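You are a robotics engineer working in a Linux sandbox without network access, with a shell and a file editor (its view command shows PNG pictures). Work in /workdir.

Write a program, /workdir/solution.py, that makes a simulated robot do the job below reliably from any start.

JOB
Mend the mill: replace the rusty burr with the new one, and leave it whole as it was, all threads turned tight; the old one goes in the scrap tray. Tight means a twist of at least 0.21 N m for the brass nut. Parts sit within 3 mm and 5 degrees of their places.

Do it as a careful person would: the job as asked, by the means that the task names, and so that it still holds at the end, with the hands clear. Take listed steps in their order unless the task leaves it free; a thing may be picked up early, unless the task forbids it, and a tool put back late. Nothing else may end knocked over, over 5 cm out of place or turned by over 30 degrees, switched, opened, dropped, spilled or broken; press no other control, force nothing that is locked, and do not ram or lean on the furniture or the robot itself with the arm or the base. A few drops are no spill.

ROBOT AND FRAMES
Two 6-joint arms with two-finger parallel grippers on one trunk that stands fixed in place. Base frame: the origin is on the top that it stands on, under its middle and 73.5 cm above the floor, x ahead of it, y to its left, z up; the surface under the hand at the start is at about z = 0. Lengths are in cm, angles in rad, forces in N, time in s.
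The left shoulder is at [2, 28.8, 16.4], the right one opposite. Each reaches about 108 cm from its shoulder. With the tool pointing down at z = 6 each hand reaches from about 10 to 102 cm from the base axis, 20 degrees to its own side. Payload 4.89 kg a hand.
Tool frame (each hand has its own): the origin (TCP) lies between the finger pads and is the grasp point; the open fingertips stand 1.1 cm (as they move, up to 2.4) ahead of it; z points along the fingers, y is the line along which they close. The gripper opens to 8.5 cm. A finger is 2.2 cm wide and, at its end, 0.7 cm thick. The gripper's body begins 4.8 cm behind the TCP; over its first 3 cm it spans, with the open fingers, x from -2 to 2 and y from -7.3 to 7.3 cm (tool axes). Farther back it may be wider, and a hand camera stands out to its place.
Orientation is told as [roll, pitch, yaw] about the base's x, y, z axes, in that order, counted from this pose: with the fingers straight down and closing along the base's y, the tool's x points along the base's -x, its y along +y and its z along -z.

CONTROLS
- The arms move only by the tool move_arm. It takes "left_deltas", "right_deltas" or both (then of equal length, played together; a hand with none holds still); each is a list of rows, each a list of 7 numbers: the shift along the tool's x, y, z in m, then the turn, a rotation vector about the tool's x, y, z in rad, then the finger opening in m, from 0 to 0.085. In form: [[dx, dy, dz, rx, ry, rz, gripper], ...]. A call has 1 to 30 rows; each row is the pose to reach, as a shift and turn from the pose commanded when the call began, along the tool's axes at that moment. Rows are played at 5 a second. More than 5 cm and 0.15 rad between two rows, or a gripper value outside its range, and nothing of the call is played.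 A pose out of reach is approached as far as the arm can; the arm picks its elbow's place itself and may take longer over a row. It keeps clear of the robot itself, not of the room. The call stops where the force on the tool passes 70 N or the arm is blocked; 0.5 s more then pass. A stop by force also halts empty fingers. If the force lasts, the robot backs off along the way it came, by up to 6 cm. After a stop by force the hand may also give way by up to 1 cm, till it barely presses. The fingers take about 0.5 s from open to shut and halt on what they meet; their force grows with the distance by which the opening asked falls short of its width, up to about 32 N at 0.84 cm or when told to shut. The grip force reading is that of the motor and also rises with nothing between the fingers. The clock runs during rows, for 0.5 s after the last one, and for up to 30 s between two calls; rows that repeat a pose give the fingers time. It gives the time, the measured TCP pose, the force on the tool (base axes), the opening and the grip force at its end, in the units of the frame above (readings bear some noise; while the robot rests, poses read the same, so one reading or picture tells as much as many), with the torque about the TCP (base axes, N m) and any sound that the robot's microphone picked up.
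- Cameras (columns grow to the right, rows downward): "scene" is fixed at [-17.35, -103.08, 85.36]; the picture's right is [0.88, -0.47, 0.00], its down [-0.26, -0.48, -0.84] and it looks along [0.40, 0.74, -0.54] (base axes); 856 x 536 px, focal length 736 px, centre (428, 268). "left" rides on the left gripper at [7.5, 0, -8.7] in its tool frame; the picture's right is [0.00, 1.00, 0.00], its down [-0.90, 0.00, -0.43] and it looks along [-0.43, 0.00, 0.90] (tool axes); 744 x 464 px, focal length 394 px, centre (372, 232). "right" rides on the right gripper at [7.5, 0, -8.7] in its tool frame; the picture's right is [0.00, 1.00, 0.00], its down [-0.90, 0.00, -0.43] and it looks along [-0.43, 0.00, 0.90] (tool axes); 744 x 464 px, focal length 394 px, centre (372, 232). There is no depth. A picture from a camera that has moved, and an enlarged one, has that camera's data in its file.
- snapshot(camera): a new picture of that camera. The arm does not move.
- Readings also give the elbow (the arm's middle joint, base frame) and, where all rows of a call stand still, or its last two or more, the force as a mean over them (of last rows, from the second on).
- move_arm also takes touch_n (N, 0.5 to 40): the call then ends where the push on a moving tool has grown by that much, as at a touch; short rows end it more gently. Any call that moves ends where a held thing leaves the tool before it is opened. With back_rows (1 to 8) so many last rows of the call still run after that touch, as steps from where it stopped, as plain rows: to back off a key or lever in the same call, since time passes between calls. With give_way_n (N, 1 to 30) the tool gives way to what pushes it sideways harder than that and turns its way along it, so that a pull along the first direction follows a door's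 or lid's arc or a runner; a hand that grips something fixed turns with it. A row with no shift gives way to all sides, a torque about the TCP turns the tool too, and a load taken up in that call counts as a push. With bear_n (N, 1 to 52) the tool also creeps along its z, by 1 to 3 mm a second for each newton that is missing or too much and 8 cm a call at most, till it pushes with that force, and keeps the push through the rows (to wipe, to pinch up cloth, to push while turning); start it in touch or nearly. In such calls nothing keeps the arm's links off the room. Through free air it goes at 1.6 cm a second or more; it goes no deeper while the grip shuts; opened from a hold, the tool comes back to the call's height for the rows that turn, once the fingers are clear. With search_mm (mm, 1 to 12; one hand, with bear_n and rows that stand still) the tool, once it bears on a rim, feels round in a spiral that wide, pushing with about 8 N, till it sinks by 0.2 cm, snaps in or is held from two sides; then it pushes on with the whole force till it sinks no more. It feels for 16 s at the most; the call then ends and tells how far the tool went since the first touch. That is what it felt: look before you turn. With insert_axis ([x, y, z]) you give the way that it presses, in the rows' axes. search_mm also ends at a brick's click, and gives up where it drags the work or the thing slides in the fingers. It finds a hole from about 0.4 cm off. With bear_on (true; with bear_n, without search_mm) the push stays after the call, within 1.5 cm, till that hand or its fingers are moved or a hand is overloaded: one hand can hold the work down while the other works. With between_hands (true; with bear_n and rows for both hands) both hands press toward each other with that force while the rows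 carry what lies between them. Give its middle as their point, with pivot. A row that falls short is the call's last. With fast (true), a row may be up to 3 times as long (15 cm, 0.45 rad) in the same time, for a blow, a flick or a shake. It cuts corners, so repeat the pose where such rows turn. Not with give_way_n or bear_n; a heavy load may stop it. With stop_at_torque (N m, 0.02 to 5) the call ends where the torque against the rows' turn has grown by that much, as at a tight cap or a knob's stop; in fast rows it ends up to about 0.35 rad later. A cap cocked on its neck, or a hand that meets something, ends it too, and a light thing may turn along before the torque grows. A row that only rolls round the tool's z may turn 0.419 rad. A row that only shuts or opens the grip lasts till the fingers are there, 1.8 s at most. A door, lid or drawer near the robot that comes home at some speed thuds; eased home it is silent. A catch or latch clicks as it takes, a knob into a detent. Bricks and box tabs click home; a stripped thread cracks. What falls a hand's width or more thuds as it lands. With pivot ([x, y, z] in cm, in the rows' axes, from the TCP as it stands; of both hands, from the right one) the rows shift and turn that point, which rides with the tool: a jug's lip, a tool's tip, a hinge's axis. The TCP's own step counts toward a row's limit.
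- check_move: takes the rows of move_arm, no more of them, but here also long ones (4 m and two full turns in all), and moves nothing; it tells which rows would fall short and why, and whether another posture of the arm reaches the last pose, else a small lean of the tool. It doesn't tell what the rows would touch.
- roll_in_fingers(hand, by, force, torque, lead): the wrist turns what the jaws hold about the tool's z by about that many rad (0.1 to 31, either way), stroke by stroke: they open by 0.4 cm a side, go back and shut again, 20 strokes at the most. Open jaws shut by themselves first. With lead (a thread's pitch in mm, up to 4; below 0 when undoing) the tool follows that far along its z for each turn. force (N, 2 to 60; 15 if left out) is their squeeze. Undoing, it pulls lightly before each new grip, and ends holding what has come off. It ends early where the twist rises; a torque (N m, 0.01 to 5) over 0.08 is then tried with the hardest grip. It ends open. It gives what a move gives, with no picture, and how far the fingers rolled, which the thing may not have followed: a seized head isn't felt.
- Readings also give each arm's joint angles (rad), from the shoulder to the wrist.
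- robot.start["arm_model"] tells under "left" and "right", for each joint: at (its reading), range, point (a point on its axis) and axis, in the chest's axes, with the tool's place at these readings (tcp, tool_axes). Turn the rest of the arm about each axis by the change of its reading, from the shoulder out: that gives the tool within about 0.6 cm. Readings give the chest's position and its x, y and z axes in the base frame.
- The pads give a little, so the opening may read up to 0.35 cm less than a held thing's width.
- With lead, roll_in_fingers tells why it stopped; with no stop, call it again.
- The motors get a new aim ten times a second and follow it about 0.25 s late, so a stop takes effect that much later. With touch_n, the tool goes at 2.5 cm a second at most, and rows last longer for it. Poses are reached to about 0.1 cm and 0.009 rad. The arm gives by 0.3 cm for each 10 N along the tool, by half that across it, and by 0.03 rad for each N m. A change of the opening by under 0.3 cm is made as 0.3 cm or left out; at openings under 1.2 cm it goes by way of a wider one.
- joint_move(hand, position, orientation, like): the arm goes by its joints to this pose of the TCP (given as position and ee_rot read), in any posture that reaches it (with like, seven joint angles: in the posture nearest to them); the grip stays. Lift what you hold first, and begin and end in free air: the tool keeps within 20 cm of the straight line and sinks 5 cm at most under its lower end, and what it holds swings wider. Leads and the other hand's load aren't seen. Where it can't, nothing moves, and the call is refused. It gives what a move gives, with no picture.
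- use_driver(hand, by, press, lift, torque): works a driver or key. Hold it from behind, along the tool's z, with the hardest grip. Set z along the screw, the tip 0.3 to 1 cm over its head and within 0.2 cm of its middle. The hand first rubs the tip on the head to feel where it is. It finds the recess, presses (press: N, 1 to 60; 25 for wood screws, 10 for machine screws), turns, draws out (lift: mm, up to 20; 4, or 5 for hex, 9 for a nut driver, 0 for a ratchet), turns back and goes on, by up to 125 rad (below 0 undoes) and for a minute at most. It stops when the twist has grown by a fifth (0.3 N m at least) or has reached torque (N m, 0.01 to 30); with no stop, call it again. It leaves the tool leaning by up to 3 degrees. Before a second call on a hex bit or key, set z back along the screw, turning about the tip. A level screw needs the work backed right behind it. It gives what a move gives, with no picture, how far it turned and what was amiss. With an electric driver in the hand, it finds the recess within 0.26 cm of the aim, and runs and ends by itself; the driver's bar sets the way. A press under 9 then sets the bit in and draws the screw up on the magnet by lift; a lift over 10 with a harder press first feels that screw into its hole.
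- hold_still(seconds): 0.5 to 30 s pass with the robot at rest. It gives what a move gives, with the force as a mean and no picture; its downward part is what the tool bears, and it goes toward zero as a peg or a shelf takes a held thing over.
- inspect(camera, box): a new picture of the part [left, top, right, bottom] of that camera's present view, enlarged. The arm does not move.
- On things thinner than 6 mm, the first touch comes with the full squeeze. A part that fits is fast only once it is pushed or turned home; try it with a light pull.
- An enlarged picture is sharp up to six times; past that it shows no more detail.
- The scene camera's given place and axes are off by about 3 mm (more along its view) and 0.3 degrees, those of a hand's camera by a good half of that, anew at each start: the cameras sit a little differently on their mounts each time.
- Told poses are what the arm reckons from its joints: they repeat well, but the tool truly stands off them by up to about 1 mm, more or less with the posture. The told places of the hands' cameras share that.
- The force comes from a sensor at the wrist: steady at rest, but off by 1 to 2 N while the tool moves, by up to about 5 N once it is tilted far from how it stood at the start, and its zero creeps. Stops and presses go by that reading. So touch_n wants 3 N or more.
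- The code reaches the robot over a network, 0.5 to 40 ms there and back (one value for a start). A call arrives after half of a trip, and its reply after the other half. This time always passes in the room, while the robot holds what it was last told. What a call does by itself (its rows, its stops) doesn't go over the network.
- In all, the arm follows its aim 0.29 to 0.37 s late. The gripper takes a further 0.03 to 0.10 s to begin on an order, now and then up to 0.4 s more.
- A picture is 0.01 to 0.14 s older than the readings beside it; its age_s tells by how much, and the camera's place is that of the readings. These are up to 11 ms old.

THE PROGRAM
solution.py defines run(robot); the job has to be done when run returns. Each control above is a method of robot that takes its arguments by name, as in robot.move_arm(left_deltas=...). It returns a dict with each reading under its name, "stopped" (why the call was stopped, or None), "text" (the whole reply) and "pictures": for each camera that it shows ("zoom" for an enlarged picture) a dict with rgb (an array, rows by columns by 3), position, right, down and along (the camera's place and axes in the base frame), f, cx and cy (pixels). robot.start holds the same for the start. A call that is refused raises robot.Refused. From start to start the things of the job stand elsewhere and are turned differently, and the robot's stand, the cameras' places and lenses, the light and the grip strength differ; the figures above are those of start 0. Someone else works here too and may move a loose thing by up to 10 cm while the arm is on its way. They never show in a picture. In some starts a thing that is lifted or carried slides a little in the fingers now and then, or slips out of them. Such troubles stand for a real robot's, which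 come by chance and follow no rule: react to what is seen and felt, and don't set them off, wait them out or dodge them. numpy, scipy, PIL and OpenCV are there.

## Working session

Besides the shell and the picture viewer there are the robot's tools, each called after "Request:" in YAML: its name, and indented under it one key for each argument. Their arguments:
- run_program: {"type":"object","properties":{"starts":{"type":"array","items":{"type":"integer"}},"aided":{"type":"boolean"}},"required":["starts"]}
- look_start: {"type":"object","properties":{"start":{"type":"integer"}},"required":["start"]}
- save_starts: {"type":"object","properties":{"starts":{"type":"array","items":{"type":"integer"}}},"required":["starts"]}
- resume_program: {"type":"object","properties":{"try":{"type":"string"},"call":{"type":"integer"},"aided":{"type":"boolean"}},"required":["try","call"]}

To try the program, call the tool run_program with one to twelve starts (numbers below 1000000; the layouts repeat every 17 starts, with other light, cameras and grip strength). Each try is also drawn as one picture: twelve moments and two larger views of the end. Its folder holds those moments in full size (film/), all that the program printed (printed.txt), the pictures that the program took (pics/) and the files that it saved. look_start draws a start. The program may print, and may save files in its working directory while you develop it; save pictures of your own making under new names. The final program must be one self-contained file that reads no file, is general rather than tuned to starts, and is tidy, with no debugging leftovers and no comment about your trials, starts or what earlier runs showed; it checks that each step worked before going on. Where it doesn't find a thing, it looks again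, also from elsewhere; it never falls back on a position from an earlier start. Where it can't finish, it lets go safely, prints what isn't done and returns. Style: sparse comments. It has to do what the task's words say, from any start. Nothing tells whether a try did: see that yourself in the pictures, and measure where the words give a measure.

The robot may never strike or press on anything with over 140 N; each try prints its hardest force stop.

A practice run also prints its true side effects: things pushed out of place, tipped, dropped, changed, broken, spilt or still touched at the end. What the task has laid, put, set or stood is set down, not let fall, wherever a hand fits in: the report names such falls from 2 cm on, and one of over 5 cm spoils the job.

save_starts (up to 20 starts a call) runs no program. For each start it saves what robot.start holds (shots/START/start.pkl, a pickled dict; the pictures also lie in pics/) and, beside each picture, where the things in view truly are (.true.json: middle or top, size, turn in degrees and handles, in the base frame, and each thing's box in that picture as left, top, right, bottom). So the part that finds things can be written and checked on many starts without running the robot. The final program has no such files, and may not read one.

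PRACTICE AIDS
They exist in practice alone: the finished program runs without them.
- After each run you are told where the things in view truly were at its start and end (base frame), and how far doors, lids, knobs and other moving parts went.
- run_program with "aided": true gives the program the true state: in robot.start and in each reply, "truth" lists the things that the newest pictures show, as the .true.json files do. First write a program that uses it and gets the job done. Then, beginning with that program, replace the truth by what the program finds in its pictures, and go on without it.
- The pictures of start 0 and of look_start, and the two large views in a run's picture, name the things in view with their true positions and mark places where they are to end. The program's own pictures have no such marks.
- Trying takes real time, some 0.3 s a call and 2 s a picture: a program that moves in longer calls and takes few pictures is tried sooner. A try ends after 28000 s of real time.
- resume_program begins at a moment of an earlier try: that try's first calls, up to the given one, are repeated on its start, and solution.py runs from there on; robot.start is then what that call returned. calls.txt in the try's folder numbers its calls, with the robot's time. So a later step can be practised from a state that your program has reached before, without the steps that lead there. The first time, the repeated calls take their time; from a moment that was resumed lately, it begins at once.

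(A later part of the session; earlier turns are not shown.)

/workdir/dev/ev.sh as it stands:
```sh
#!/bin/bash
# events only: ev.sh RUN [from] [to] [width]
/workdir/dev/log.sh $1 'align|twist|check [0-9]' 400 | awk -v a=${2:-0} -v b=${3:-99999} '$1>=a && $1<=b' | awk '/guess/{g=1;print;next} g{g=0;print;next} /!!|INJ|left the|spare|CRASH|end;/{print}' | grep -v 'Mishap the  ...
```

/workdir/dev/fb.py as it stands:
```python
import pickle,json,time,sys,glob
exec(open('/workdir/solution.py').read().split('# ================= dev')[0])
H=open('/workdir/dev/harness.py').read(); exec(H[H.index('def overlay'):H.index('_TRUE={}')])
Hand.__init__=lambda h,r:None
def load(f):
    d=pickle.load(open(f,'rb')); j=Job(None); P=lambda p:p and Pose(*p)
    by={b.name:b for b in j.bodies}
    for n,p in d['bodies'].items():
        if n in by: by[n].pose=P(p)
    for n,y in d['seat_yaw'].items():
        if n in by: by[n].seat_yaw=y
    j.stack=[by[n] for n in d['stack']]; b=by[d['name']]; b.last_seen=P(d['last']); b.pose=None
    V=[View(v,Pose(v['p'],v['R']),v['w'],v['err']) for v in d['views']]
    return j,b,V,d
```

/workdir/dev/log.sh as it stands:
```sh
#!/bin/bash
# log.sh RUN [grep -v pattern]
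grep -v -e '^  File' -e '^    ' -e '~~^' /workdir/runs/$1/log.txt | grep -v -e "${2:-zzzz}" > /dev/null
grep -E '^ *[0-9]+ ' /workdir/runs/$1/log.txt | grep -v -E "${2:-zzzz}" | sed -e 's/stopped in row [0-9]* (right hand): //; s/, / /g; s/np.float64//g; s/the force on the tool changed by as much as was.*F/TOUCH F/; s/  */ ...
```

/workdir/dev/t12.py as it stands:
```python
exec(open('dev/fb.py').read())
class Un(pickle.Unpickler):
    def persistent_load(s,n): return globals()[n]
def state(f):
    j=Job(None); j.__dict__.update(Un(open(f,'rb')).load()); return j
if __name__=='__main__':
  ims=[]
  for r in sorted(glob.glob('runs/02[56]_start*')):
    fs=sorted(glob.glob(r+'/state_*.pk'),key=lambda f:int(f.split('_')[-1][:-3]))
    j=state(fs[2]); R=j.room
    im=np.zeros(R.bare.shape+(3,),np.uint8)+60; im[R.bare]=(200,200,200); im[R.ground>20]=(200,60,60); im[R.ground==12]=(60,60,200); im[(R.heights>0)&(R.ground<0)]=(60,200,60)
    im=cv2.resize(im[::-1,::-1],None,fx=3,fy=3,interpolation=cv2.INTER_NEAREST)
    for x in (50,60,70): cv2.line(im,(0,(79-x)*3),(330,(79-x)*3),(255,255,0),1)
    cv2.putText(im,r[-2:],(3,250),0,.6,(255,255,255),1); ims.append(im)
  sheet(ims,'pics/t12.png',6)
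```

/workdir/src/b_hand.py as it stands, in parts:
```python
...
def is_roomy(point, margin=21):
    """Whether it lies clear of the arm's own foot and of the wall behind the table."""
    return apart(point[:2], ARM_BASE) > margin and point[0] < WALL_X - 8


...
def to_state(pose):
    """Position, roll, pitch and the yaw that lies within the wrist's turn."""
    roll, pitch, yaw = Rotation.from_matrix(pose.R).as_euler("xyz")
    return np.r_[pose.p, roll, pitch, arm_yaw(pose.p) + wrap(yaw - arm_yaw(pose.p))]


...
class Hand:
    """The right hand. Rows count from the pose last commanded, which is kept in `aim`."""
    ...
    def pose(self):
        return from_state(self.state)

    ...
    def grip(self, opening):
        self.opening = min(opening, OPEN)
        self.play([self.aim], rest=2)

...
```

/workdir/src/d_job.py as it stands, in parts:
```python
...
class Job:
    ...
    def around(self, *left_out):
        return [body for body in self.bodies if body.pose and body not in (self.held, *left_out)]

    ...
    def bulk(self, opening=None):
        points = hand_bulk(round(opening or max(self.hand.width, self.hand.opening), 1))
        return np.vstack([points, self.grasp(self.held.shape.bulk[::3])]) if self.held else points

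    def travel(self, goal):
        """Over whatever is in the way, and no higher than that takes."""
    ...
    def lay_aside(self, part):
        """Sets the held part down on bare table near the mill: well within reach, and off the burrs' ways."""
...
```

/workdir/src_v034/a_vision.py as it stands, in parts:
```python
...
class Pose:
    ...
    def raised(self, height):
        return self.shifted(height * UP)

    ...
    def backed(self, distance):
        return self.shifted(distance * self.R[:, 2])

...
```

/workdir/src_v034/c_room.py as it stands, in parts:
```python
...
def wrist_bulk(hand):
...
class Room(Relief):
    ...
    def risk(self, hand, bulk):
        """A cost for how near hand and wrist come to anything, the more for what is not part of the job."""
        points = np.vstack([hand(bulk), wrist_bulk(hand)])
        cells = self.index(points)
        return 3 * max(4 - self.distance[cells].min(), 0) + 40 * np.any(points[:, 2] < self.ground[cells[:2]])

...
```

Request:
run_program:
  starts: [75,76,77,78,79,80,81,82,83,84,85,86]
  aided: true

```text
start 75: the program ran to its end; ended at 892 s after 581 calls; force stops 0; side effects: none; picture: runs/035_start75/film.png
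truly, at the start (base frame, cm): mill base middle [26.5, 14.9, 10.3], turned -90.0 degrees; new burr middle [28.3, -8.3, 4.9], turned -170.0 degrees; mill hopper middle [26.5, 14.9, 12.2], turned -90.0 degrees; mill crank middle [26.5, 10.1, 18.9], turned -91.0 degrees; spacer middle [26.5, 14.9, 18.8], turned -90.0 degrees; brass nut middle [26.5, 14.9, 20.1], turned -90.0 degrees; rusty burr middle [26.5, 14.9, 13.4], turned -90.0 degrees; mill scrap top [42.2, -23.0, 0.4], turned -62.0 degrees; leaflet middle [54.6, 16.8, 13.3], turned -84.0 degrees; scrap tray middle [42.2, -23.0, 1.4], turned -62.0 degrees
truly, at the end (base frame, cm): mill base middle [26.5, 14.9, 10.3], turned -90.0 degrees; new burr middle [26.5, 14.8, 13.4], turned 89.0 degrees; mill hopper middle [26.5, 14.8, 12.2], turned -90.0 degrees; mill crank middle [26.4, 10.0, 18.9], turned -91.0 degrees; spacer middle [26.6, 14.9, 18.8], turned -62.0 degrees; brass nut middle [26.5, 14.9, 20.1], turned -155.0 degrees; rusty burr middle [42.2, -23.0, 5.3], turned -107.0 degrees; mill scrap top [42.2, -23.0, 0.4], turned -62.0 degrees; leaflet middle [54.6, 16.8, 13.3], turned -84.0 degrees

start 76: the program ran to its end; ended at 930 s after 529 calls; force stops 0; side effects: none; picture: runs/035_start76/film.png
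truly, at the start (base frame, cm): mill base middle [32.1, 11.9, 10.3], turned -102.0 degrees; new burr middle [20.9, -10.6, 4.9], turned -37.0 degrees; mill hopper middle [32.1, 11.9, 12.2], turned -102.0 degrees; mill crank middle [31.1, 7.2, 18.9], turned -103.0 degrees; spacer middle [32.1, 11.9, 18.8], turned -102.0 degrees; brass nut middle [32.1, 11.9, 20.1], turned -102.0 degrees; rusty burr middle [32.1, 11.9, 13.4], turned -102.0 degrees; mill scrap top [35.3, -12.2, 0.4], turned 70.0 degrees; leaflet middle [61.6, -3.1, 13.3], turned -87.0 degrees; scrap tray middle [35.3, -12.2, 1.4], turned 70.0 degrees
truly, at the end (base frame, cm): mill base middle [32.1, 11.9, 10.3], turned -103.0 degrees; new burr middle [32.2, 11.9, 13.4], turned -14.0 degrees; mill hopper middle [32.1, 11.9, 12.2], turned -103.0 degrees; mill crank middle [31.1, 7.2, 18.9], turned -104.0 degrees; spacer middle [32.2, 11.9, 18.8], turned -105.0 degrees; brass nut middle [32.1, 11.9, 20.1], turned -145.0 degrees; rusty burr middle [34.9, -11.7, 2.6], turned -143.0 degrees; mill scrap top [35.1, -12.5, 0.4], turned 72.0 degrees; scrap tray middle [35.1, -12.5, 1.4], turned 72.0 degrees; leaflet middle [61.6, -3.1, 13.3], turned -87.0 degrees

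start 77: the program ran to its end; ended at 725 s after 770 calls; force stops 0; side effects: none; picture: runs/035_start77/film.png
truly, at the start (base frame, cm): mill base middle [27.2, 0.5, 10.3], turned -93.0 degrees; new burr middle [34.7, -22.8, 4.9], turned -56.0 degrees; mill hopper middle [27.3, 0.5, 12.2], turned -93.0 degrees; mill crank middle [27.0, -4.3, 18.9], turned -93.0 degrees; spacer middle [27.3, 0.5, 18.8], turned -93.0 degrees; brass nut middle [27.3, 0.5, 20.1], turned -93.0 degrees; rusty burr middle [27.3, 0.5, 13.4], turned -93.0 degrees; mill scrap top [50.7, -1.3, 0.4], turned -151.0 degrees; leaflet middle [71.8, 0.5, 13.3], turned -91.0 degrees; scrap tray middle [50.7, -1.3, 1.4], turned -151.0 degrees
truly, at the end (base frame, cm): mill base middle [27.2, 0.5, 10.3], turned -93.0 degrees; new burr middle [27.3, 0.4, 13.4], turned 88.0 degrees; mill hopper middle [24.2, 15.8, 4.8], turned -143.0 degrees; spacer middle [47.9, 18.0, 0.5], turned -91.0 degrees; brass nut middle [42.2, 13.9, 0.9], turned -142.0 degrees; rusty burr middle [50.8, -1.4, 5.3], turned -107.0 degrees; mill scrap top [50.7, -1.3, 0.4], turned -151.0 degrees
Not done, as the hopper cannot be taken hold of: the hopper is not fitted; the crank is not fitted; the spacer is not fitted; the brass nut is not fitted; the nut is not tightened on the new burr

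start 78: the program ran to its end; ended at 752 s after 460 calls; force stops 0; side effects: none; picture: runs/035_start78/film.png
truly, at the start (base frame, cm): mill base middle [20.5, 11.2, 10.3], turned -149.0 degrees; new burr middle [44.8, 2.0, 4.9], turned 57.0 degrees; mill hopper middle [20.5, 11.2, 12.2], turned -149.0 degrees; mill crank middle [16.4, 8.7, 18.9], turned -149.0 degrees; spacer middle [20.5, 11.2, 18.8], turned -149.0 degrees; brass nut middle [20.5, 11.2, 20.1], turned -149.0 degrees; rusty burr middle [20.5, 11.2, 13.4], turned -149.0 degrees; mill scrap top [37.8, -20.1, 0.4], turned -156.0 degrees; leaflet middle [62.7, 19.9, 13.3], turned -90.0 degrees; scrap tray middle [37.8, -20.1, 1.4], turned -156.0 degrees
truly, at the end (base frame, cm): mill base middle [20.5, 11.2, 10.3], turned -149.0 degrees; new burr middle [54.0, 9.9, 2.1], turned -179.0 degrees; mill hopper middle [18.0, -12.1, 3.7], turned -59.0 degrees; mill crank middle [38.0, 21.9, 2.1], turned -149.0 degrees; brass nut middle [38.2, 12.0, 0.9], turned 106.0 degrees; rusty burr middle [38.6, -20.4, 2.5], turned -146.0 degrees; mill scrap top [37.8, -20.1, 0.4], turned -156.0 degrees; leaflet middle [64.6, 20.5, 13.3], turned -86.0 degrees
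Not done, as a pose is out of reach: the new burr is not fitted; the hopper is not fitted; the crank is not fitted; the spacer is not fitted; the brass nut is not fitted; the nut is not tightened on the new burr

start 79: the program ran to its end; ended at 937 s after 582 calls; force stops 0; side effects: none; picture: runs/035_start79/film.png
truly, at the start (base frame, cm): mill base middle [41.9, 12.0, 10.3], turned -133.0 degrees; new burr middle [37.9, -25.9, 4.9], turned 30.0 degrees; mill hopper middle [41.9, 12.0, 12.2], turned -133.0 degrees; mill crank middle [38.6, 8.5, 18.9], turned -133.0 degrees; spacer middle [41.9, 12.0, 18.8], turned -133.0 degrees; brass nut middle [41.9, 12.0, 20.1], turned -133.0 degrees; rusty burr middle [41.9, 12.0, 13.4], turned -133.0 degrees; mill scrap top [44.3, -9.3, 0.4], turned -61.0 degrees; scrap tray middle [44.3, -9.3, 1.4], turned -61.0 degrees; leaflet middle [66.9, 10.8, 13.3], turned -86.0 degrees
truly, at the end (base frame, cm): mill base middle [41.9, 12.1, 10.3], turned -133.0 degrees; new burr middle [41.9, 12.1, 13.4], turned 138.0 degrees; mill hopper middle [41.9, 12.1, 12.2], turned -134.0 degrees; mill crank middle [38.6, 8.6, 18.9], turned -134.0 degrees; spacer middle [42.0, 12.0, 18.8], turned -89.0 degrees; brass nut middle [41.9, 12.0, 20.1], turned -85.0 degrees; rusty burr middle [44.9, -8.9, 2.5], turned -111.0 degrees; mill scrap top [44.3, -9.3, 0.4], turned -61.0 degrees; scrap tray middle [44.3, -9.3, 1.4], turned -61.0 degrees; leaflet middle [66.9, 10.8, 13.3], turned -86.0 degrees

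start 80: the program ran to its end; ended at 1476 s after 824 calls; force stops 0; side effects: none; picture: runs/035_start80/film.png
truly, at the start (base frame, cm): mill base middle [38.3, -1.7, 10.3], turned -85.0 degrees; new burr middle [39.0, 21.0, 4.9], turned -50.0 degrees; mill hopper middle [38.4, -1.7, 12.2], turned -85.0 degrees; mill crank middle [38.8, -6.4, 18.9], turned -85.0 degrees; spacer middle [38.4, -1.7, 18.8], turned -85.0 degrees; brass nut middle [38.4, -1.7, 20.1], turned -85.0 degrees; rusty burr middle [38.4, -1.7, 13.4], turned -85.0 degrees; mill scrap top [49.8, -23.3, 0.4], turned -52.0 degrees; leaflet middle [63.8, 12.8, 13.3], turned -94.0 degrees; scrap tray middle [49.8, -23.3, 1.4], turned -52.0 degrees
truly, at the end (base frame, cm): mill base middle [38.3, -1.7, 10.3], turned -85.0 degrees; new burr middle [38.3, -1.7, 13.4], turned -85.0 degrees; mill hopper middle [38.3, -1.7, 12.2], turned 138.0 degrees; mill crank middle [38.7, -6.5, 18.9], turned -86.0 degrees; spacer middle [38.4, -1.6, 18.8], turned -175.0 degrees; brass nut middle [38.4, -1.7, 20.1], turned -80.0 degrees; rusty burr middle [49.7, -23.3, 5.3], turned -97.0 degrees; mill scrap top [49.8, -23.3, 0.4], turned -52.0 degrees; scrap tray middle [49.8, -23.3, 1.4], turned -52.0 degrees

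start 81: the program ran to its end; ended at 531 s after 220 calls; force stops 0; side effects: none; picture: runs/035_start81/film.png
truly, at the start (base frame, cm): mill base middle [36.7, 14.4, 10.3], turned -25.0 degrees; new burr middle [20.6, -4.8, 4.9], turned -133.0 degrees; mill hopper middle [36.7, 14.5, 12.2], turned -25.0 degrees; mill crank middle [41.0, 12.4, 18.9], turned -25.0 degrees; spacer middle [36.7, 14.5, 18.8], turned -25.0 degrees; brass nut middle [36.7, 14.5, 20.1], turned -25.0 degrees; rusty burr middle [36.7, 14.5, 13.4], turned -25.0 degrees; mill scrap top [34.8, -7.2, 0.4], turned 180.0 degrees; leaflet middle [66.1, 3.4, 13.3], turned -84.0 degrees; scrap tray middle [34.8, -7.2, 1.4], turned 180.0 degrees
truly, at the end (base frame, cm): mill base middle [36.7, 14.4, 10.3], turned -25.0 degrees; new burr middle [20.6, -4.8, 4.9], turned -133.0 degrees; mill hopper middle [36.1, 2.5, 4.9], turned 2.0 degrees; mill crank middle [42.0, -28.0, 2.1], turned -25.0 degrees; spacer middle [44.0, -18.0, 0.5], turned 20.0 degrees; brass nut middle [17.9, 8.0, 0.9], turned -120.0 degrees; rusty burr middle [36.7, 14.5, 13.4], turned -26.0 degrees; mill scrap top [34.8, -7.5, 0.4], turned 179.0 degrees; scrap tray middle [34.8, -7.5, 1.4], turned 179.0 degrees; leaflet middle [66.1, 3.4, 13.3], turned -84.0 degrees
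Not done, as the hopper cannot be found: the new burr is not fitted; the hopper is not fitted; the crank is not fitted; the spacer is not fitted; the brass nut is not fitted; the rusty burr is not in the tray; the nut is not tightened on the new burr

start 82: the program ran to its end; ended at 1090 s after 653 calls; force stops 0; side effects: none; picture: runs/035_start82/film.png
truly, at the start (base frame, cm): mill base middle [41.0, 21.6, 10.3], turned -151.0 degrees; new burr middle [40.3, -5.7, 4.9], turned 13.0 degrees; mill hopper middle [41.1, 21.6, 12.2], turned -151.0 degrees; mill crank middle [36.9, 19.2, 18.9], turned -151.0 degrees; spacer middle [41.1, 21.6, 18.8], turned -151.0 degrees; brass nut middle [41.1, 21.6, 20.1], turned -151.0 degrees; rusty burr middle [41.1, 21.6, 13.4], turned -151.0 degrees; mill scrap top [43.6, -19.2, 0.4], turned -71.0 degrees; leaflet middle [69.4, 5.1, 13.3], turned -93.0 degrees; scrap tray middle [43.6, -19.2, 1.4], turned -71.0 degrees
truly, at the end (base frame, cm): mill base middle [41.0, 21.6, 10.3], turned -151.0 degrees; new burr middle [41.0, 21.6, 13.4], turned 118.0 degrees; mill hopper middle [41.0, 21.5, 12.2], turned -151.0 degrees; mill crank middle [36.8, 19.3, 18.9], turned -152.0 degrees; spacer middle [41.1, 21.5, 18.8], turned -154.0 degrees; brass nut middle [41.0, 21.6, 20.1], turned 144.0 degrees; rusty burr middle [43.7, -19.2, 5.3], turned -116.0 degrees; mill scrap top [43.6, -19.2, 0.4], turned -71.0 degrees

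start 83: the program ran to its end; ended at 773 s after 487 calls; force stops 0; side effects: none; picture: runs/035_start83/film.png
truly, at the start (base frame, cm): mill base middle [35.9, 12.6, 10.3], turned -138.0 degrees; new burr middle [15.7, -5.3, 4.9], turned -15.0 degrees; mill hopper middle [36.0, 12.6, 12.2], turned -138.0 degrees; mill crank middle [32.4, 9.4, 18.9], turned -139.0 degrees; spacer middle [35.9, 12.6, 18.8], turned -138.0 degrees; brass nut middle [36.0, 12.6, 20.1], turned -138.0 degrees; rusty burr middle [36.0, 12.6, 13.4], turned -138.0 degrees; mill scrap top [30.9, -19.6, 0.4], turned -114.0 degrees; leaflet middle [62.9, 6.0, 13.3], turned -83.0 degrees; scrap tray middle [30.9, -19.6, 1.4], turned -114.0 degrees
truly, at the end (base frame, cm): mill base middle [35.9, 12.6, 10.3], turned -138.0 degrees; new burr middle [36.0, 12.5, 13.4], turned -48.0 degrees; mill hopper middle [35.9, 12.5, 12.2], turned -139.0 degrees; mill crank middle [32.4, 9.4, 18.9], turned -139.0 degrees; spacer middle [36.0, 12.6, 18.8], turned 162.0 degrees; brass nut middle [35.9, 12.6, 20.1], turned 87.0 degrees; rusty burr middle [30.9, -19.6, 5.3], turned -159.0 degrees; mill scrap top [30.9, -19.6, 0.4], turned -114.0 degrees; leaflet middle [62.9, 6.0, 13.3], turned -83.0 degrees; scrap tray middle [30.9, -19.6, 1.4], turned -114.0 degrees

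start 84: the program ran to its end; ended at 462 s after 210 calls; force stops 0; side effects: none; picture: runs/035_start84/film.png
truly, at the start (base frame, cm): mill base middle [33.2, 8.7, 10.3], turned -112.0 degrees; new burr middle [38.2, -11.6, 4.9], turned -48.0 degrees; mill hopper middle [33.2, 8.7, 12.2], turned -112.0 degrees; mill crank middle [31.4, 4.2, 18.9], turned -112.0 degrees; spacer middle [33.2, 8.7, 18.8], turned -112.0 degrees; brass nut middle [33.2, 8.7, 20.1], turned -112.0 degrees; rusty burr middle [33.2, 8.7, 13.4], turned -112.0 degrees; mill scrap top [18.1, -12.7, 0.4], turned 67.0 degrees; leaflet middle [67.4, -3.8, 13.3], turned -80.0 degrees
truly, at the end (base frame, cm): mill base middle [33.2, 8.7, 10.3], turned -112.0 degrees; new burr middle [38.3, -11.6, 4.9], turned -47.0 degrees; mill hopper middle [34.6, -7.7, 4.8], turned 123.0 degrees; mill crank middle [48.1, -22.0, 2.1], turned -111.0 degrees; spacer middle [46.0, -2.0, 0.5], turned -64.0 degrees; brass nut middle [46.1, 20.1, 0.9], turned -104.0 degrees; rusty burr middle [18.1, -12.7, 5.3], turned -158.0 degrees; mill scrap top [18.1, -12.7, 0.4], turned 67.0 degrees; scrap tray middle [18.1, -12.7, 1.4], turned 67.0 degrees
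Not done, as the new burr cannot be taken hold of: the new burr is not fitted; the hopper is not fitted; the crank is not fitted; the spacer is not fitted; the brass nut is not fitted; the nut is not tightened on the new burr

start 85: the program ran to its end; ended at 975 s after 590 calls; force stops 10, the hardest at 91 N; side effects: none; picture: runs/035_start85/film.png
truly, at the start (base frame, cm): mill base middle [26.7, 7.1, 10.3], turned -138.0 degrees; new burr middle [41.5, -14.7, 4.9], turned 68.0 degrees; mill hopper middle [26.7, 7.1, 12.2], turned -138.0 degrees; mill crank middle [23.1, 3.9, 18.9], turned -138.0 degrees; spacer middle [26.7, 7.1, 18.8], turned -138.0 degrees; brass nut middle [26.7, 7.1, 20.1], turned -138.0 degrees; rusty burr middle [26.7, 7.1, 13.4], turned -138.0 degrees; mill scrap top [35.6, -28.1, 0.4], turned -105.0 degrees; leaflet middle [61.5, 6.7, 13.3], turned -94.0 degrees; scrap tray middle [35.6, -28.1, 1.4], turned -105.0 degrees
truly, at the end (base frame, cm): mill base middle [26.9, 7.4, 10.3], turned -139.0 degrees; new burr middle [26.9, 7.4, 13.4], turned 108.0 degrees; mill hopper middle [26.9, 7.4, 12.2], turned -139.0 degrees; mill crank middle [15.3, 25.1, 1.8], turned -145.0 degrees; spacer middle [6.6, 6.3, 0.5], turned 171.0 degrees; brass nut middle [52.0, -28.0, 0.9], turned 147.0 degrees; rusty burr middle [35.6, -28.1, 5.3], turned -150.0 degrees; mill scrap top [35.6, -28.1, 0.4], turned -105.0 degrees; scrap tray middle [35.6, -28.1, 1.4], turned -105.0 degrees
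Not done, as a step does not take: the brass nut is not fitted; the nut is not tightened on the new burr

start 86: the program ran to its end; ended at 849 s after 536 calls; force stops 0; side effects: none; picture: runs/035_start86/film.png
truly, at the start (base frame, cm): mill base middle [40.4, 5.9, 10.3], turned -95.0 degrees; new burr middle [21.9, -7.7, 4.9], turned 157.0 degrees; mill hopper middle [40.4, 5.9, 12.2], turned -95.0 degrees; mill crank middle [39.9, 1.2, 18.9], turned -95.0 degrees; spacer middle [40.4, 5.9, 18.8], turned -95.0 degrees; brass nut middle [40.4, 5.9, 20.1], turned -95.0 degrees; rusty burr middle [40.4, 5.9, 13.4], turned -95.0 degrees; mill scrap top [39.2, -26.7, 0.4], turned -121.0 degrees; scrap tray middle [39.2, -26.7, 1.4], turned -121.0 degrees; leaflet middle [66.2, -0.7, 13.3], turned -85.0 degrees
truly, at the end (base frame, cm): mill base middle [40.4, 5.9, 10.3], turned -95.0 degrees; new burr middle [40.4, 5.9, 13.4], turned 174.0 degrees; mill hopper middle [40.4, 5.9, 12.2], turned -96.0 degrees; mill crank middle [39.9, 1.2, 18.9], turned -96.0 degrees; spacer middle [40.4, 6.0, 18.8], turned -174.0 degrees; brass nut middle [40.4, 5.9, 20.1], turned 157.0 degrees; rusty burr middle [39.2, -26.7, 5.3], turned -76.0 degrees; mill scrap top [39.2, -26.7, 0.4], turned -121.0 degrees; leaflet middle [66.2, -0.7, 13.3], turned -85.0 degrees; scrap tray middle [39.2, -26.7, 1.4], turned -121.0 degrees
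```

```bash
cd /workdir; for s in 77 78 81 84; do echo "--- $s"; dev/ev.sh 035_start$s 0 99999 135 | cut -c1-135 | awk 'NR<=26 || /end;/'; done
```

```text
--- 77
 175 INJECTED drop of new burr at [30.0 -7.8 24.6]
 197 guess [26.8 -23.3 2.0] t100 -> ok cpu 35
 197 new burr q0.78 [26.27 -23.39 2.05] y72.9 t99.3 TRUE [26.2 -23.2] y-35.0 t100 z-2.4 #28
 198 spare grip [0.80 -0.21 5.22] w 2.98 tilt in part 134 world 35 rest 41.1 t100 z-0.2
 212 !! set_down the new burr is not where it was
 234 guess [44.1 -34.0 2.0] t100 -> ok cpu 53
 234 new burr q0.71 [44.09 -33.98 2.07] y162.1 t99.8 TRUE [44.1 -33.8] y54.0 t100 z-2.4 #32
 235 spare grip [1.13 -0.65 5.87] w 2.98 tilt in part 60 world 43 rest 3.2 t0 z0.0
 249 !! set_down the new burr is not where it was
 271 guess [37.9 -34.1 2.0] t100 -> ok cpu 69
 271 new burr q0.72 [38.08 -33.91 2.03] y-79.0 t99.0 TRUE [38.1 -33.7] y85.0 t100 z-2.4 #36
 272 spare grip [0.82 -0.22 5.98] w 2.98 tilt in part 60 world 39 rest 3.2 t0 z0.0
 288 !! check_resting the new burr is not where it was
 310 guess [28.1 -16.0 4.9] t0 -> ok cpu 73
 310 new burr q0.85 [28.18 -16.10 -0.01] y58.6 t0.0 TRUE [28.1 -16.0] y-122.0 t0 z0.0 #41
 343 INJECTED drop of hopper at [25.3 10.5 27.4]
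 367 guess [25.1 15.8 6.6] t73 -> ok cpu 90
 367 hopper q0.71 [24.24 15.72 4.73] y60.4 t72.7 TRUE [24.2 15.8] y-143.0 t73 z-3.9 #50
     13  397 !! choose_grip the hopper cannot be taken hold of
 768 !! work Unfinished the hopper cannot be taken hold of
 770 end; tight False t=725 real 1345 s cpu 141 s
--- 78
 105 INJECTED drop of spacer at [20.4 8.5 26.5]
 128 guess [20.5 11.2 18.8] t0 -> ok cpu 20
 128 spacer q0.93 [20.46 11.25 18.44] y143.9 t4.6 TRUE [20.5 11.2] y-151.0 t5 z18.3 #8
 191 INJECTED drop of rusty burr at [30.7 -6.7 14.2]
 214 guess [26.0 -6.3 2.7] t100 -> ok cpu 36
 214 rusty burr q0.85 [24.42 -5.10 5.47] y101.9 t47.0 TRUE [24.4 -5.2] y-175.0 t47 z-0.6 #26
 215 spare grip [-0.74 -0.20 4.28] w 2.98 tilt in part 74 world 27 rest 0.6 t100 z-0.1
 233 !! set_down the rusty burr is not where it was
 255 guess [38.8 -20.4 2.4] t100 -> ok cpu 84
 255 rusty burr q0.82 [38.54 -20.38 2.51] y-126.5 t100.2 TRUE [38.6 -20.4] y-146.0 t100 z-2.1 #31
 265 INJECTED drop of new burr at [42.1 3.0 21.3]
 302 guess [59.3 30.9 2.0] t100 -> no cpu 86
 311 guess [39.2 10.8 6.8] t20 -> no cpu 120
 311 new burr q0.33 [36.09 11.81 0.32] y-122.0 t103.2 TRUE [54.0 9.9] y-179.0 t100 z-2.4 #34
 320 guess [36.8 10.0 5.8] t20 -> no cpu 132
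 320 new burr q0.27 [38.17 12.09 5.28] y177.2 t179.5 TRUE [54.0 9.9] y-179.0 t100 z-2.4 #35
 335 guess [54.4 10.0 2.0] t100 -> ok cpu 155
 335 new burr q0.78 [54.07 9.92 2.07] y-21.2 t99.7 TRUE [54.0 9.9] y-179.0 t100 z-2.4 #36
 341 spare grip [-1.74 0.00 6.12] w 2.98 tilt in part 60 world 44 rest 3.2 t0 z0.0
 343 !! travel a pose is out of reach
 346 !! recover a pose is out of reach
 354 spare grip [-1.64 0.00 5.30] w 2.98 tilt in part 60 world 44 rest 3.2 t0 z0.0
 355 !! travel a pose is out of reach
 362 spare grip [-1.74 0.00 6.12] w 2.98 tilt in part 60 world 44 rest 3.2 t0 z0.0
 363 !! travel a pose is out of reach
 372 spare grip [-1.64 0.00 5.30] w 2.98 tilt in part 60 world 44 rest 3.2 t0 z0.0
 460 end; tight False t=752 real 1271 s cpu 205 s
--- 81
 137 INJECTED drop of hopper at [37.6 0.1 23.6]
 160 guess [35.8 1.4 6.5] t0 -> no cpu 50
 160 hopper q0.94 [36.18 2.49 4.92] y-83.3 t23.2 TRUE [36.1 2.5] y2.0 t23 z-1.2 #18
 169 guess [60.8 -11.6 6.6] t73 -> no cpu 113
 169 hopper q0.39 [61.49 -11.57 6.39] y-85.4 t86.0 TRUE [36.1 2.5] y2.0 t23 z-1.2 #19
 178 guess [36.4 -2.4 7.6] t120 -> no cpu 142
 178 hopper q0.94 [36.20 2.52 4.90] y88.1 t23.4 TRUE [36.1 2.5] y2.0 t23 z-1.2 #20
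 193 guess [35.9 1.2 6.5] t0 -> no cpu 169
 193 hopper q0.94 [36.17 2.50 4.93] y63.3 t23.3 TRUE [36.1 2.5] y2.0 t23 z-1.2 #21
 202 guess [44.4 -4.0 5.9] t100 -> no cpu 228
 202 hopper q0.19 [46.06 -6.16 3.38] y177.0 t67.6 TRUE [36.1 2.5] y2.0 t23 z-1.2 #22
 218 guess [36.0 1.3 6.5] t0 -> no cpu 256
 218 hopper q0.94 [36.18 2.49 4.92] y-82.3 t23.3 TRUE [36.1 2.5] y2.0 t23 z-1.2 #23
 218 !! find Unfinished the hopper cannot be found
 220 end; tight False t=531 real 1126 s cpu 289 s
--- 84
 135 INJECTED drop of hopper at [31.4 0.7 21.4]
 158 guess [33.9 -7.4 6.6] t73 -> ok cpu 25
 158 hopper q0.81 [34.57 -7.67 4.72] y134.9 t72.9 TRUE [34.6 -7.7] y123.0 t73 z-3.2 #18
     14  178 !! choose_grip the new burr cannot be taken hold of
 208 !! work Unfinished the new burr cannot be taken hold of
 210 end; tight False t=462 real 872 s cpu 146 s
```

```bash
cd /workdir; for s in 80 85; do echo "--- $s"; dev/ev.sh 035_start$s 0 99999 130 | awk 'NR<=58 || /end;/'; done
```

```text
--- 80
 99 INJECTED drop of spacer at [35.7 -0.5 26.5]
 122 guess [38.3 -1.6 19.1] t0 -> ok cpu 19
 122 spacer q0.93 [38.24 -1.58 18.46] y-144.8 t5.2 TRUE [38.3 -1.7] y-97.0 t5 z18.3 #8
 149 INJECTED drop of crank at [30.3 -8.9 20.7]
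 166 guess [14.3 -26.8 1.9] t90 -> no cpu 23
 173 guess [16.0 -24.0 1.9] t90 -> ok cpu 238
 173 crank q0.84 [13.73 -26.65 1.53] y58.2 t90.1 TRUE [13.8 -26.7] y56.0 t90 z-0.3 #16
 185 INJECTED drop of hopper at [29.4 -4.3 32.2]
 207 guess [20.5 -21.0 4.9] t180 -> ok cpu 244
 207 hopper q0.68 [20.16 -21.33 4.58] y177.6 t170.1 TRUE [20.2 -21.4] y13.0 t170 z-0.1 #20
 251 spare grip [0.25 0.00 1.64] w 7.45 tilt in part 134 world 56 rest 41.8 t90 z0.0
 265 !! set_down the hopper is not where it was
 287 guess [32.8 -24.8 2.2] t180 -> ok cpu 252
 287 hopper q0.67 [32.76 -24.69 3.72] y52.5 t179.8 TRUE [32.8 -24.8] y136.0 t180 z0.0 #36
 288 spare grip [-0.47 0.00 0.94] w 7.45 tilt in part 134 world 46 rest 41.8 t90 z0.0
 302 !! set_down the hopper is not where it was
 324 guess [23.0 -15.9 2.2] t180 -> ok cpu 258
 324 hopper q0.69 [23.18 -16.00 3.70] y-3.3 t179.8 TRUE [23.2 -16.1] y144.0 t180 z0.0 #40
 325 spare grip [-0.69 0.00 0.26] w 7.45 tilt in part 119 world 61 rest 40.8 t90 z0.0
 338 !! set_down the hopper is not where it was
 342 !! recover a pose is out of reach
 363 guess [16.5 7.2 2.2] t180 -> ok cpu 285
 363 hopper q0.66 [16.54 7.15 3.71] y126.5 t180.0 TRUE [16.6 7.1] y117.0 t180 z0.0 #44
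 364 spare grip [-0.08 0.00 1.27] w 7.45 tilt in part 149 world 31 rest 43.2 t90 z0.0
 380 !! set_down the hopper is not where it was
 402 guess [31.4 -26.8 2.2] t180 -> ok cpu 290
 402 hopper q0.69 [31.38 -26.80 3.71] y-25.2 t179.9 TRUE [31.4 -26.9] y-62.0 t180 z0.0 #48
 403 spare grip [-1.33 0.00 1.41] w 7.45 tilt in part 119 world 61 rest 40.8 t90 z0.0
 420 !! set_down the hopper is not where it was
 442 guess [30.3 -20.4 6.6] t73 -> ok cpu 297
 442 hopper q0.79 [30.04 -19.98 5.69] y-56.1 t91.2 TRUE [30.1 -20.0] y125.0 t91 z-0.1 #52
 443 spare grip [-2.96 -4.55 8.59] w 0.57 tilt in part 45 world 51 rest 1.8 t0 z0.0
 484 spare grip [9.80 -1.47 4.01] w 2.76 tilt in part 60 world 31 rest 3.2 t0 z0.0
 487 !! check_resting the crank is not where it was
 497 guess [12.0 -26.4 1.9] t90 -> no cpu 317
 500 guess [12.0 -25.6 3.8] t80 -> no cpu 397
 507 guess [13.2 -23.2 6.3] t80 -> no cpu 429
 507 crank q0.56 [12.51 -22.94 3.51] y28.4 t98.2 TRUE [11.7 -26.8] y76.0 t78 z-0.9 #64
 517 guess [11.8 -26.7 1.9] t90 -> no cpu 443
 524 guess [13.6 -22.8 6.3] t80 -> ok cpu 576
 524 crank q0.82 [11.69 -26.81 1.81] y80.9 t77.9 TRUE [11.7 -26.8] y76.0 t78 z-0.9 #65
 527 spare grip [9.80 -1.20 3.16] w 2.76 tilt in part 89 world 13 rest 40.0 t90 z0.0
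 542 !! set_down the crank is not where it was
 564 guess [17.8 -11.9 1.9] t90 -> ok cpu 582
 564 crank q0.83 [18.07 -11.99 1.52] y-4.6 t89.9 TRUE [18.1 -11.9] y-7.0 t90 z-0.3 #69
 565 spare grip [9.80 -1.51 3.65] w 2.76 tilt in part 60 world 30 rest 3.2 t0 z0.0
 824 end; tight True t=1476 real 2746 s cpu 587 s
--- 85
 79 INJECTED drop of brass nut at [26.3 -4.6 19.7]
 102 guess [20.9 -7.4 0.8] t0 -> ok cpu 24
 102 brass nut q0.71 [20.81 -7.43 0.83] y-29.1 t179.9 TRUE [20.8 -7.4] y105.0 t180 z0.0 #3
 113 INJECTED drop of spacer at [27.3 -1.7 22.5]
 136 guess [27.0 -0.5 8.9] t0 -> ok cpu 31
 136 spacer q0.88 [27.08 -0.61 8.51] y-13.6 t0.0 TRUE [27.0 -0.6] y-100.0 t0 z8.5 #7
 137 spare grip [0.49 -0.86 2.48] w 2.85 tilt in part 0 world 0 rest 0.0 t0 z0.0
 181 INJECTED drop of hopper at [51.8 -31.7 13.2]
 204 guess [48.5 -27.4 3.7] t0 -> ok cpu 40
 204 hopper q0.91 [48.48 -27.56 0.01] y43.6 t0.0 TRUE [48.4 -27.6] y-136.0 t0 z0.0 #20
 315 !! mount the hopper does not go home
 323 !! set_down the hopper is not where it was
 345 guess [52.2 -33.9 3.7] t0 -> ok cpu 50
 345 hopper q0.89 [52.07 -33.99 0.00] y-129.6 t0.0 TRUE [52.0 -34.0] y-129.0 t0 z0.0 #38
 411 spare grip [0.27 -1.01 -0.83] w 3.08 tilt in part 134 world 46 rest 41.8 t90 z0.0
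      3  421 !! travel the force on the tool passed its limit at 70 N (the readings are from after the stop) measured one
 434 !! travel the force on the tool passed its limit at 78 N (the readings are from after the stop) measured one
 438 !! travel the force on the tool passed its limit at 70 N (the readings are from after the stop) measured one
      2  444 !! set_down the force on the tool passed its limit at 70 N (the readings are from after the stop) measured one
 454 !! travel the force on the tool passed its limit at 70 N (the readings are from after the stop) measured one
 461 !! set_down the brass nut did not come down where it should
 465 !! travel the force on the tool passed its limit at 70 N (the readings are from after the stop) measured one
 469 !! travel the force on the tool passed its limit at 91 N (the readings are from after the stop) measured one
 479 !! set_down the brass nut is not where it was
 501 guess [28.4 -11.6 0.9] t180 -> ok cpu 65
 501 brass nut q0.80 [28.27 -11.69 1.51] y-27.4 t90.1 TRUE [28.2 -11.7] y-93.0 t90 z-0.6 #63
 502 spare grip [0.70 -1.21 2.69] w 3.08 tilt in part 60 world 31 rest 3.2 t0 z0.0
 509 SLIP [25.2 -11.25 4.91] F [1.2 -1.2 -2.4] w 0.0
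 531 guess [29.0 -11.2 0.8] t0 -> ok cpu 74
 531 brass nut q0.80 [29.09 -11.67 1.52] y-94.4 t90.2 TRUE [29.0 -11.7] y178.0 t90 z-0.6 #65
 532 spare grip [-1.31 -0.75 1.12] w 3.08 tilt in part 89 world 6 rest 40.0 t90 z0.0
 548 !! set_down the brass nut is not where it was
 570 guess [51.8 -30.3 0.8] t0 -> ok cpu 84
 570 brass nut q0.82 [51.73 -29.99 1.50] y91.3 t89.9 TRUE [51.7 -30.0] y3.0 t90 z-0.6 #69
 571 spare grip [-0.83 -0.48 2.76] w 3.08 tilt in part 30 world 60 rest 0.8 t0 z0.0
 578 !! work Unfinished a step does not take
 590 end; tight False t=975 real 1411 s cpu 85 s
```

```bash
cd /workdir; dev/log.sh 035_start85 'align' 175 | awk '$1>=405 && $1<=480' | sed -e 's/the force on the tool passed its limit at/LIMIT/; s/(the readings.*\]  *\[/ [/' | cut -c1-150 | head -48; ls runs/035_start85/film runs/035_start85/pics | head -30
```

```text
 406 stop: TOUCH; the [26.75 7.07 21.18] F [0.1 0.5 1.9] w 2.72
 409 mill q0.82 [26.73 7.07 0.00] y-137.5 t0.0 TRUE [26.7 7.1] y-138.0 t0 z0.0 #55
 410 spacer q0.74 [26.74 7.07 18.35] y-141.5 t0.0 TRUE [26.7 7.0] y-92.0 t5 z18.3 #56
 410 == mount brass nut t=655 
 410 == take brass nut t=655 
 411 spare grip [0.27 -1.01 -0.83] w 3.08 tilt in part 134 world 46 rest 41.8 t90 z0.0
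 414 brass nut q0.70 [20.80 -7.42 0.83] y-96.5 t179.9 TRUE [20.8 -7.4] y105.0 t180 z0.0 #57
 417 grip w 3.04 F [0.6 1.6 0.9]
 419 brass nut q0.67 [23.49 -9.16 3.74] y-146.2 t177.5 grasp [-0.00 -0.01 -1.29] rpy[-137.4 -11.9 -77.4] TRUE [23.5 -9.1] y107.0 t179 z3.0 #58
 419 == lay_aside brass nut t=671 try 2
 421 stop: LIMIT 70 N (the readin [37.83 -0.13 13.15] F [0.4 -0.8 1.2] w 3.04
 421 !! travel Mishap LIMIT 70 N (the readings are from after the stop); the commanded pose is now the measured one
 421 == recover t=677 try 2
 423 == lay_aside brass nut t=680 try 3
 425 stop: LIMIT 70 N (the readin [37.85 -2.28 5.59] F [-0.1 -1.7 1.8] w 3.04
 425 !! travel Mishap LIMIT 70 N (the readings are from after the stop); the commanded pose is now the measured one
 425 == recover t=684 try 3
 427 == lay_aside brass nut t=688 try 4
 429 stop: LIMIT 70 N (the readin [37.83 -0.12 13.19] F [-0.6 -1.2 0.5] w 3.04
 429 !! travel Mishap LIMIT 70 N (the readings are from after the stop); the commanded pose is now the measured one
 429 == recover t=690 try 4
 431 == lay_aside brass nut t=694 try 5
 432 check 4 : row 3 (row 3: the arm would meet the robot's body; short by 0.6 cm and 0.0 rad; another posture of the arm reaches the last pose)
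 434 stop: LIMIT 78 N (the reading [38.36 0.02 11.58] F [-0.7 -1.1 0.4] w 3.04
 434 !! travel Mishap LIMIT 78 N (the readings are from after the stop); the commanded pose is now the measured one
 434 == recover t=696 try 5
 436 == lay_aside brass nut t=700 try 6
 438 stop: LIMIT 70 N (the reading [38.22 -0.27 12.5] F [-0.6 -0.6 0.8] w 3.04
 438 !! travel Mishap LIMIT 70 N (the readings are from after the stop); the commanded pose is now the measured one
 438 == recover t=703 try 6
 440 == lay_aside brass nut t=706 try 7
 443 brass nut q0.67 [40.22 0.12 5.32] y161.0 t93.4 grasp [0.02 -0.02 -1.32] rpy[-137.8 -11.6 -76.4] TRUE [40.1 0.3] y0.0 t90 z3.1 #59
 444 stop: LIMIT 70 N (the reading [40.32 1.87 5.94] F [3.0 -3.2 2.2] w 3.04
 444 !! set_down Mishap LIMIT 70 N (the readings are from after the stop); the commanded pose is now the measured one
 444 == recover t=710 try 7
 446 == lay_aside brass nut t=714 try 8
 449 brass nut q0.68 [40.10 0.15 5.54] y159.3 t93.2 grasp [0.02 -0.03 -1.31] rpy[-137.9 -10.7 -75.6] TRUE [40.0 0.3] y-5.0 t90 z3.4 #60
 450 stop: LIMIT 70 N (the reading [40.44 1.85 6.19] F [3.9 -3.0 2.9] w 3.04
 450 !! set_down Mishap LIMIT 70 N (the readings are from after the stop); the commanded pose is now the measured one
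 450 == recover t=718 try 8
 452 == lay_aside brass nut t=722 try 9
 454 stop: LIMIT 70 N (the readin [20.14 -6.49 11.83] F [-6.5 -7.4 0.9] w 3.04
 454 !! travel Mishap LIMIT 70 N (the readings are from after the stop); the commanded pose is now the measured one
 454 == recover t=727 try 9
 456 == lay_aside brass nut t=731 try 10
 459 brass nut q0.74 [40.34 -1.82 4.63] y160.6 t87.8 grasp [-0.07 -0.03 -1.28] rpy[-134.1 -11.3 -75.9] TRUE [40.3 -1.7] y-7.0 t88 z2.4 #61
 461 stop: TOUCH; the [40.32 -0.24 4.88] F [2.3 -0.9 2.0] w 3.04
 461 !! set_down Mishap the brass nut did not come down where it should
runs/035_start85/film:
00_0s.png
01_51s.png
02_86s.png
03_112s.png
04_158s.png
05_223s.png
06_318s.png
07_443s.png
08_613s.png
09_717s.png
10_842s.png
11_975s.png

runs/035_start85/pics:
000_left.json
000_left.png
000_right.json
000_right.png
000_scene.json
000_scene.png
004_right.json
004_right.png
006_right.json
006_right.png
008_right.json
008_right.png
012_right.json
012_right.png
016_right.json
```

View /workdir/runs/035_start85/film.png

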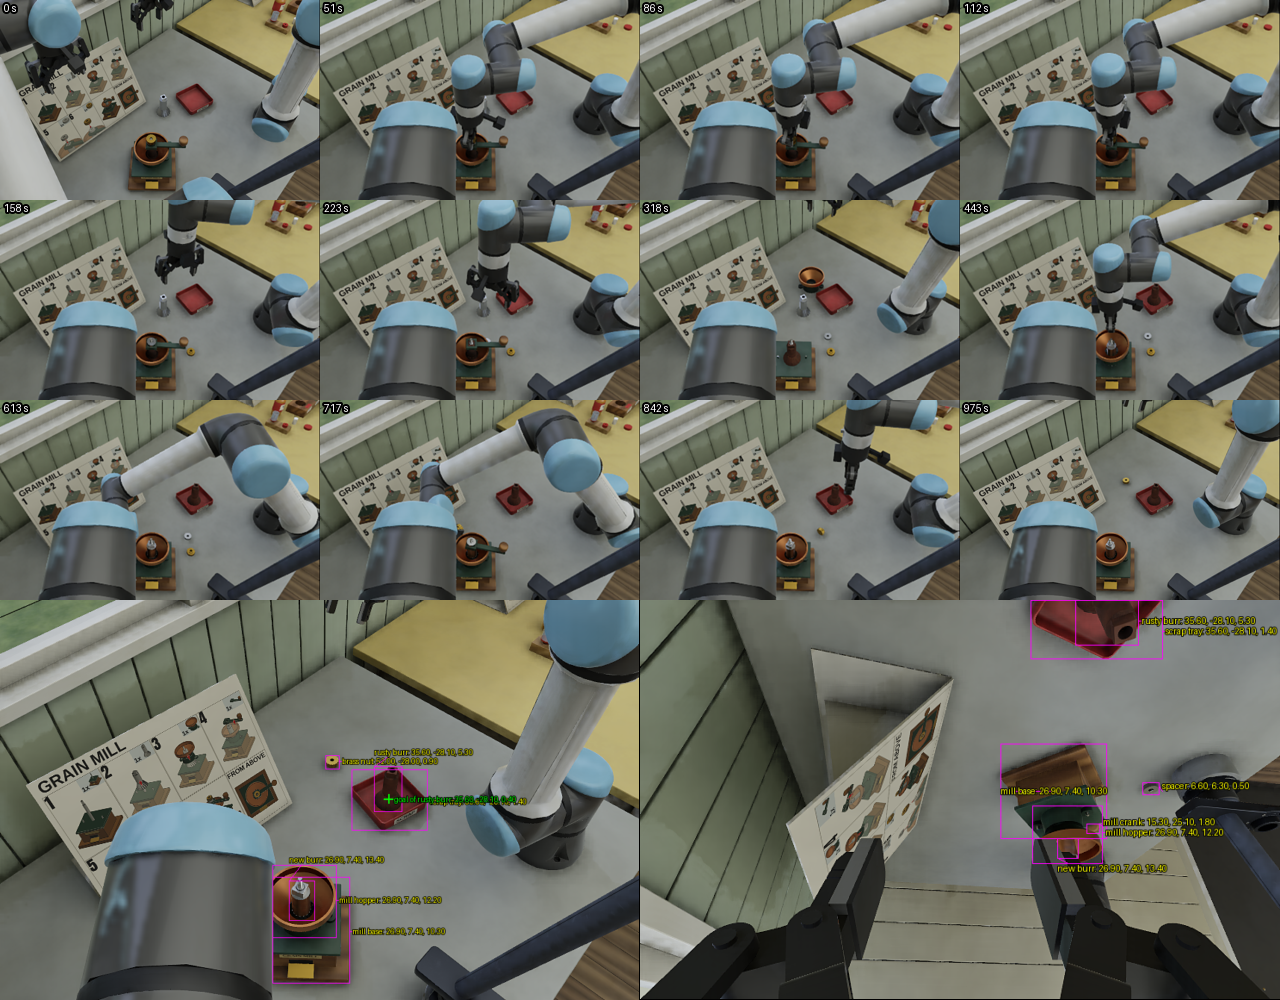

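```bash
cd /workdir; cat > dev/t21.py <<'E'
__name__='x'
exec(open('dev/t12.py').read())
j=state('runs/%s.pk'%sys.argv[1]); p=j.held; j.tries=int(sys.argv[2])
Hand.reaches=lambda h,*ps:all(is_roomy(q.backed(18.5).p) for q in ps)
print([(b.name,b.pose.p.round(1)) for b in j.around()], j.hand.aim.round(2))
def go(*ps,**k):
    for q in ps[-3:]+ps[:2]: print(' ',to_state(q).round(2),q.R[:,2].round(2),'x',q.R[:,0].round(2),'risk',j.room.risk(q,j.bulk()))
j.hand.go=go
def sd(t):
    h=t@j.grasp.inverse
    print('spot',t(p.shape.middle).round(1),t.R[:,2].round(2),'hand',h.p.round(1),h.R[:,2].round(2),'risk',j.room.risk(h,j.bulk(j.grip.opening)))
    print(wrist_bulk(h).reshape(5,6,3).mean(1).round(1))
    j.travel(t.raised(2)@j.grasp.inverse)
j.set_down=sd
j.lay_aside(p)
E
python3 dev/t21.py 035_start85/state_419 2; python3 - <<'E'
import pickle,glob
for n in (423,427,446,452,456):
    import io
    class Un(pickle.Unpickler):
        def persistent_load(s,n): return type(n,(),{}) 
    d=Un(open('/workdir/runs/035_start85/state_%d.pk'%n,'rb')).load(); r=d['hand'].reading
    print(n,r['right_position'],r['right_ee_rot'],r['right_joint angles'],r['right_elbow'])
E
```

```text
[('mill', array([26.7,  7.1,  0. ])), ('scrap tray', array([ 35.6, -28.1,  -0. ])), ('new burr', array([26.7,  7.1,  8.5])), ('rusty burr', array([ 35.7, -28.1,   0.4])), ('hopper', array([26.7,  7.1,  8.5])), ('crank', array([26.7,  7.1, 17. ])), ('spacer', array([26.7,  7.1, 18.4]))] [24.27 -9.77  5.5   0.    0.81 -0.59]
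spot [38.  -2.   2.2] [ 0.07 -1.    0.  ] hand [37.9 -0.2  3.1] [-0.08  0.72  0.69] risk 12.0
[[36.5 13.  12.3]
 [31.1  6.9 18.1]
 [36.   2.6 18.1]
 [41.1 -1.9 18.1]
 [35.8 -7.9 19.6]]
  [35.14 -2.14 20.11  0.05 -0.48 -1.35] [-0.14  0.44  0.89] x [ 0.19 -0.87  0.46] risk 2.0501256289338006
  [37.85 -0.23 20.11  0.06 -0.8  -1.55] [-0.08  0.72  0.69] x [ 0.02 -0.69  0.72] risk 3.0
  [37.85 -0.23  5.11  0.06 -0.8  -1.55] [-0.08  0.72  0.69] x [ 0.02 -0.69  0.72] risk 12.0
  [24.27 -9.77  7.13  0.    0.81 -0.59] [ 0.6  -0.4   0.69] x [ 0.58 -0.39 -0.72] risk 2.5131670194948614
  [ 2.630e+01 -8.340e+00  1.211e+01  1.000e-02  5.600e-01 -7.300e-01] [ 0.39 -0.36  0.84] x [ 0.63 -0.57 -0.54] risk 1.1833461736080326
423 [37.51, 2.99, 16.14] [0.047, -0.81, -1.536] [0.932, 0.572, 0.0, 1.34, 1.251, 2.082, 2.625] [19.23, -23.09, 52.11]
427 [37.54, 0.9, 8.63] [0.056, -0.813, -1.546] [0.913, 0.609, 0.0, 1.496, 1.449, 2.096, 2.618] [20.31, -22.31, 51.29]
446 [40.4, 4.67, 9.0] [-0.049, -0.743, -1.55] [0.874, 0.696, 0.0, 1.302, 1.363, 1.99, 2.585] [22.9, -20.6, 49.0]
452 [40.58, 4.72, 9.25] [-0.021, -0.756, -1.641] [0.866, 0.712, 0.0, 1.267, 1.319, 1.972, 2.653] [23.51, -20.4, 48.61]
456 [18.67, -4.22, 15.44] [0.133, -0.721, -1.007] [1.265, 0.129, 0.0, 2.011, 1.731, 2.196, 2.356] [7.0, -36.61, 58.5]
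```

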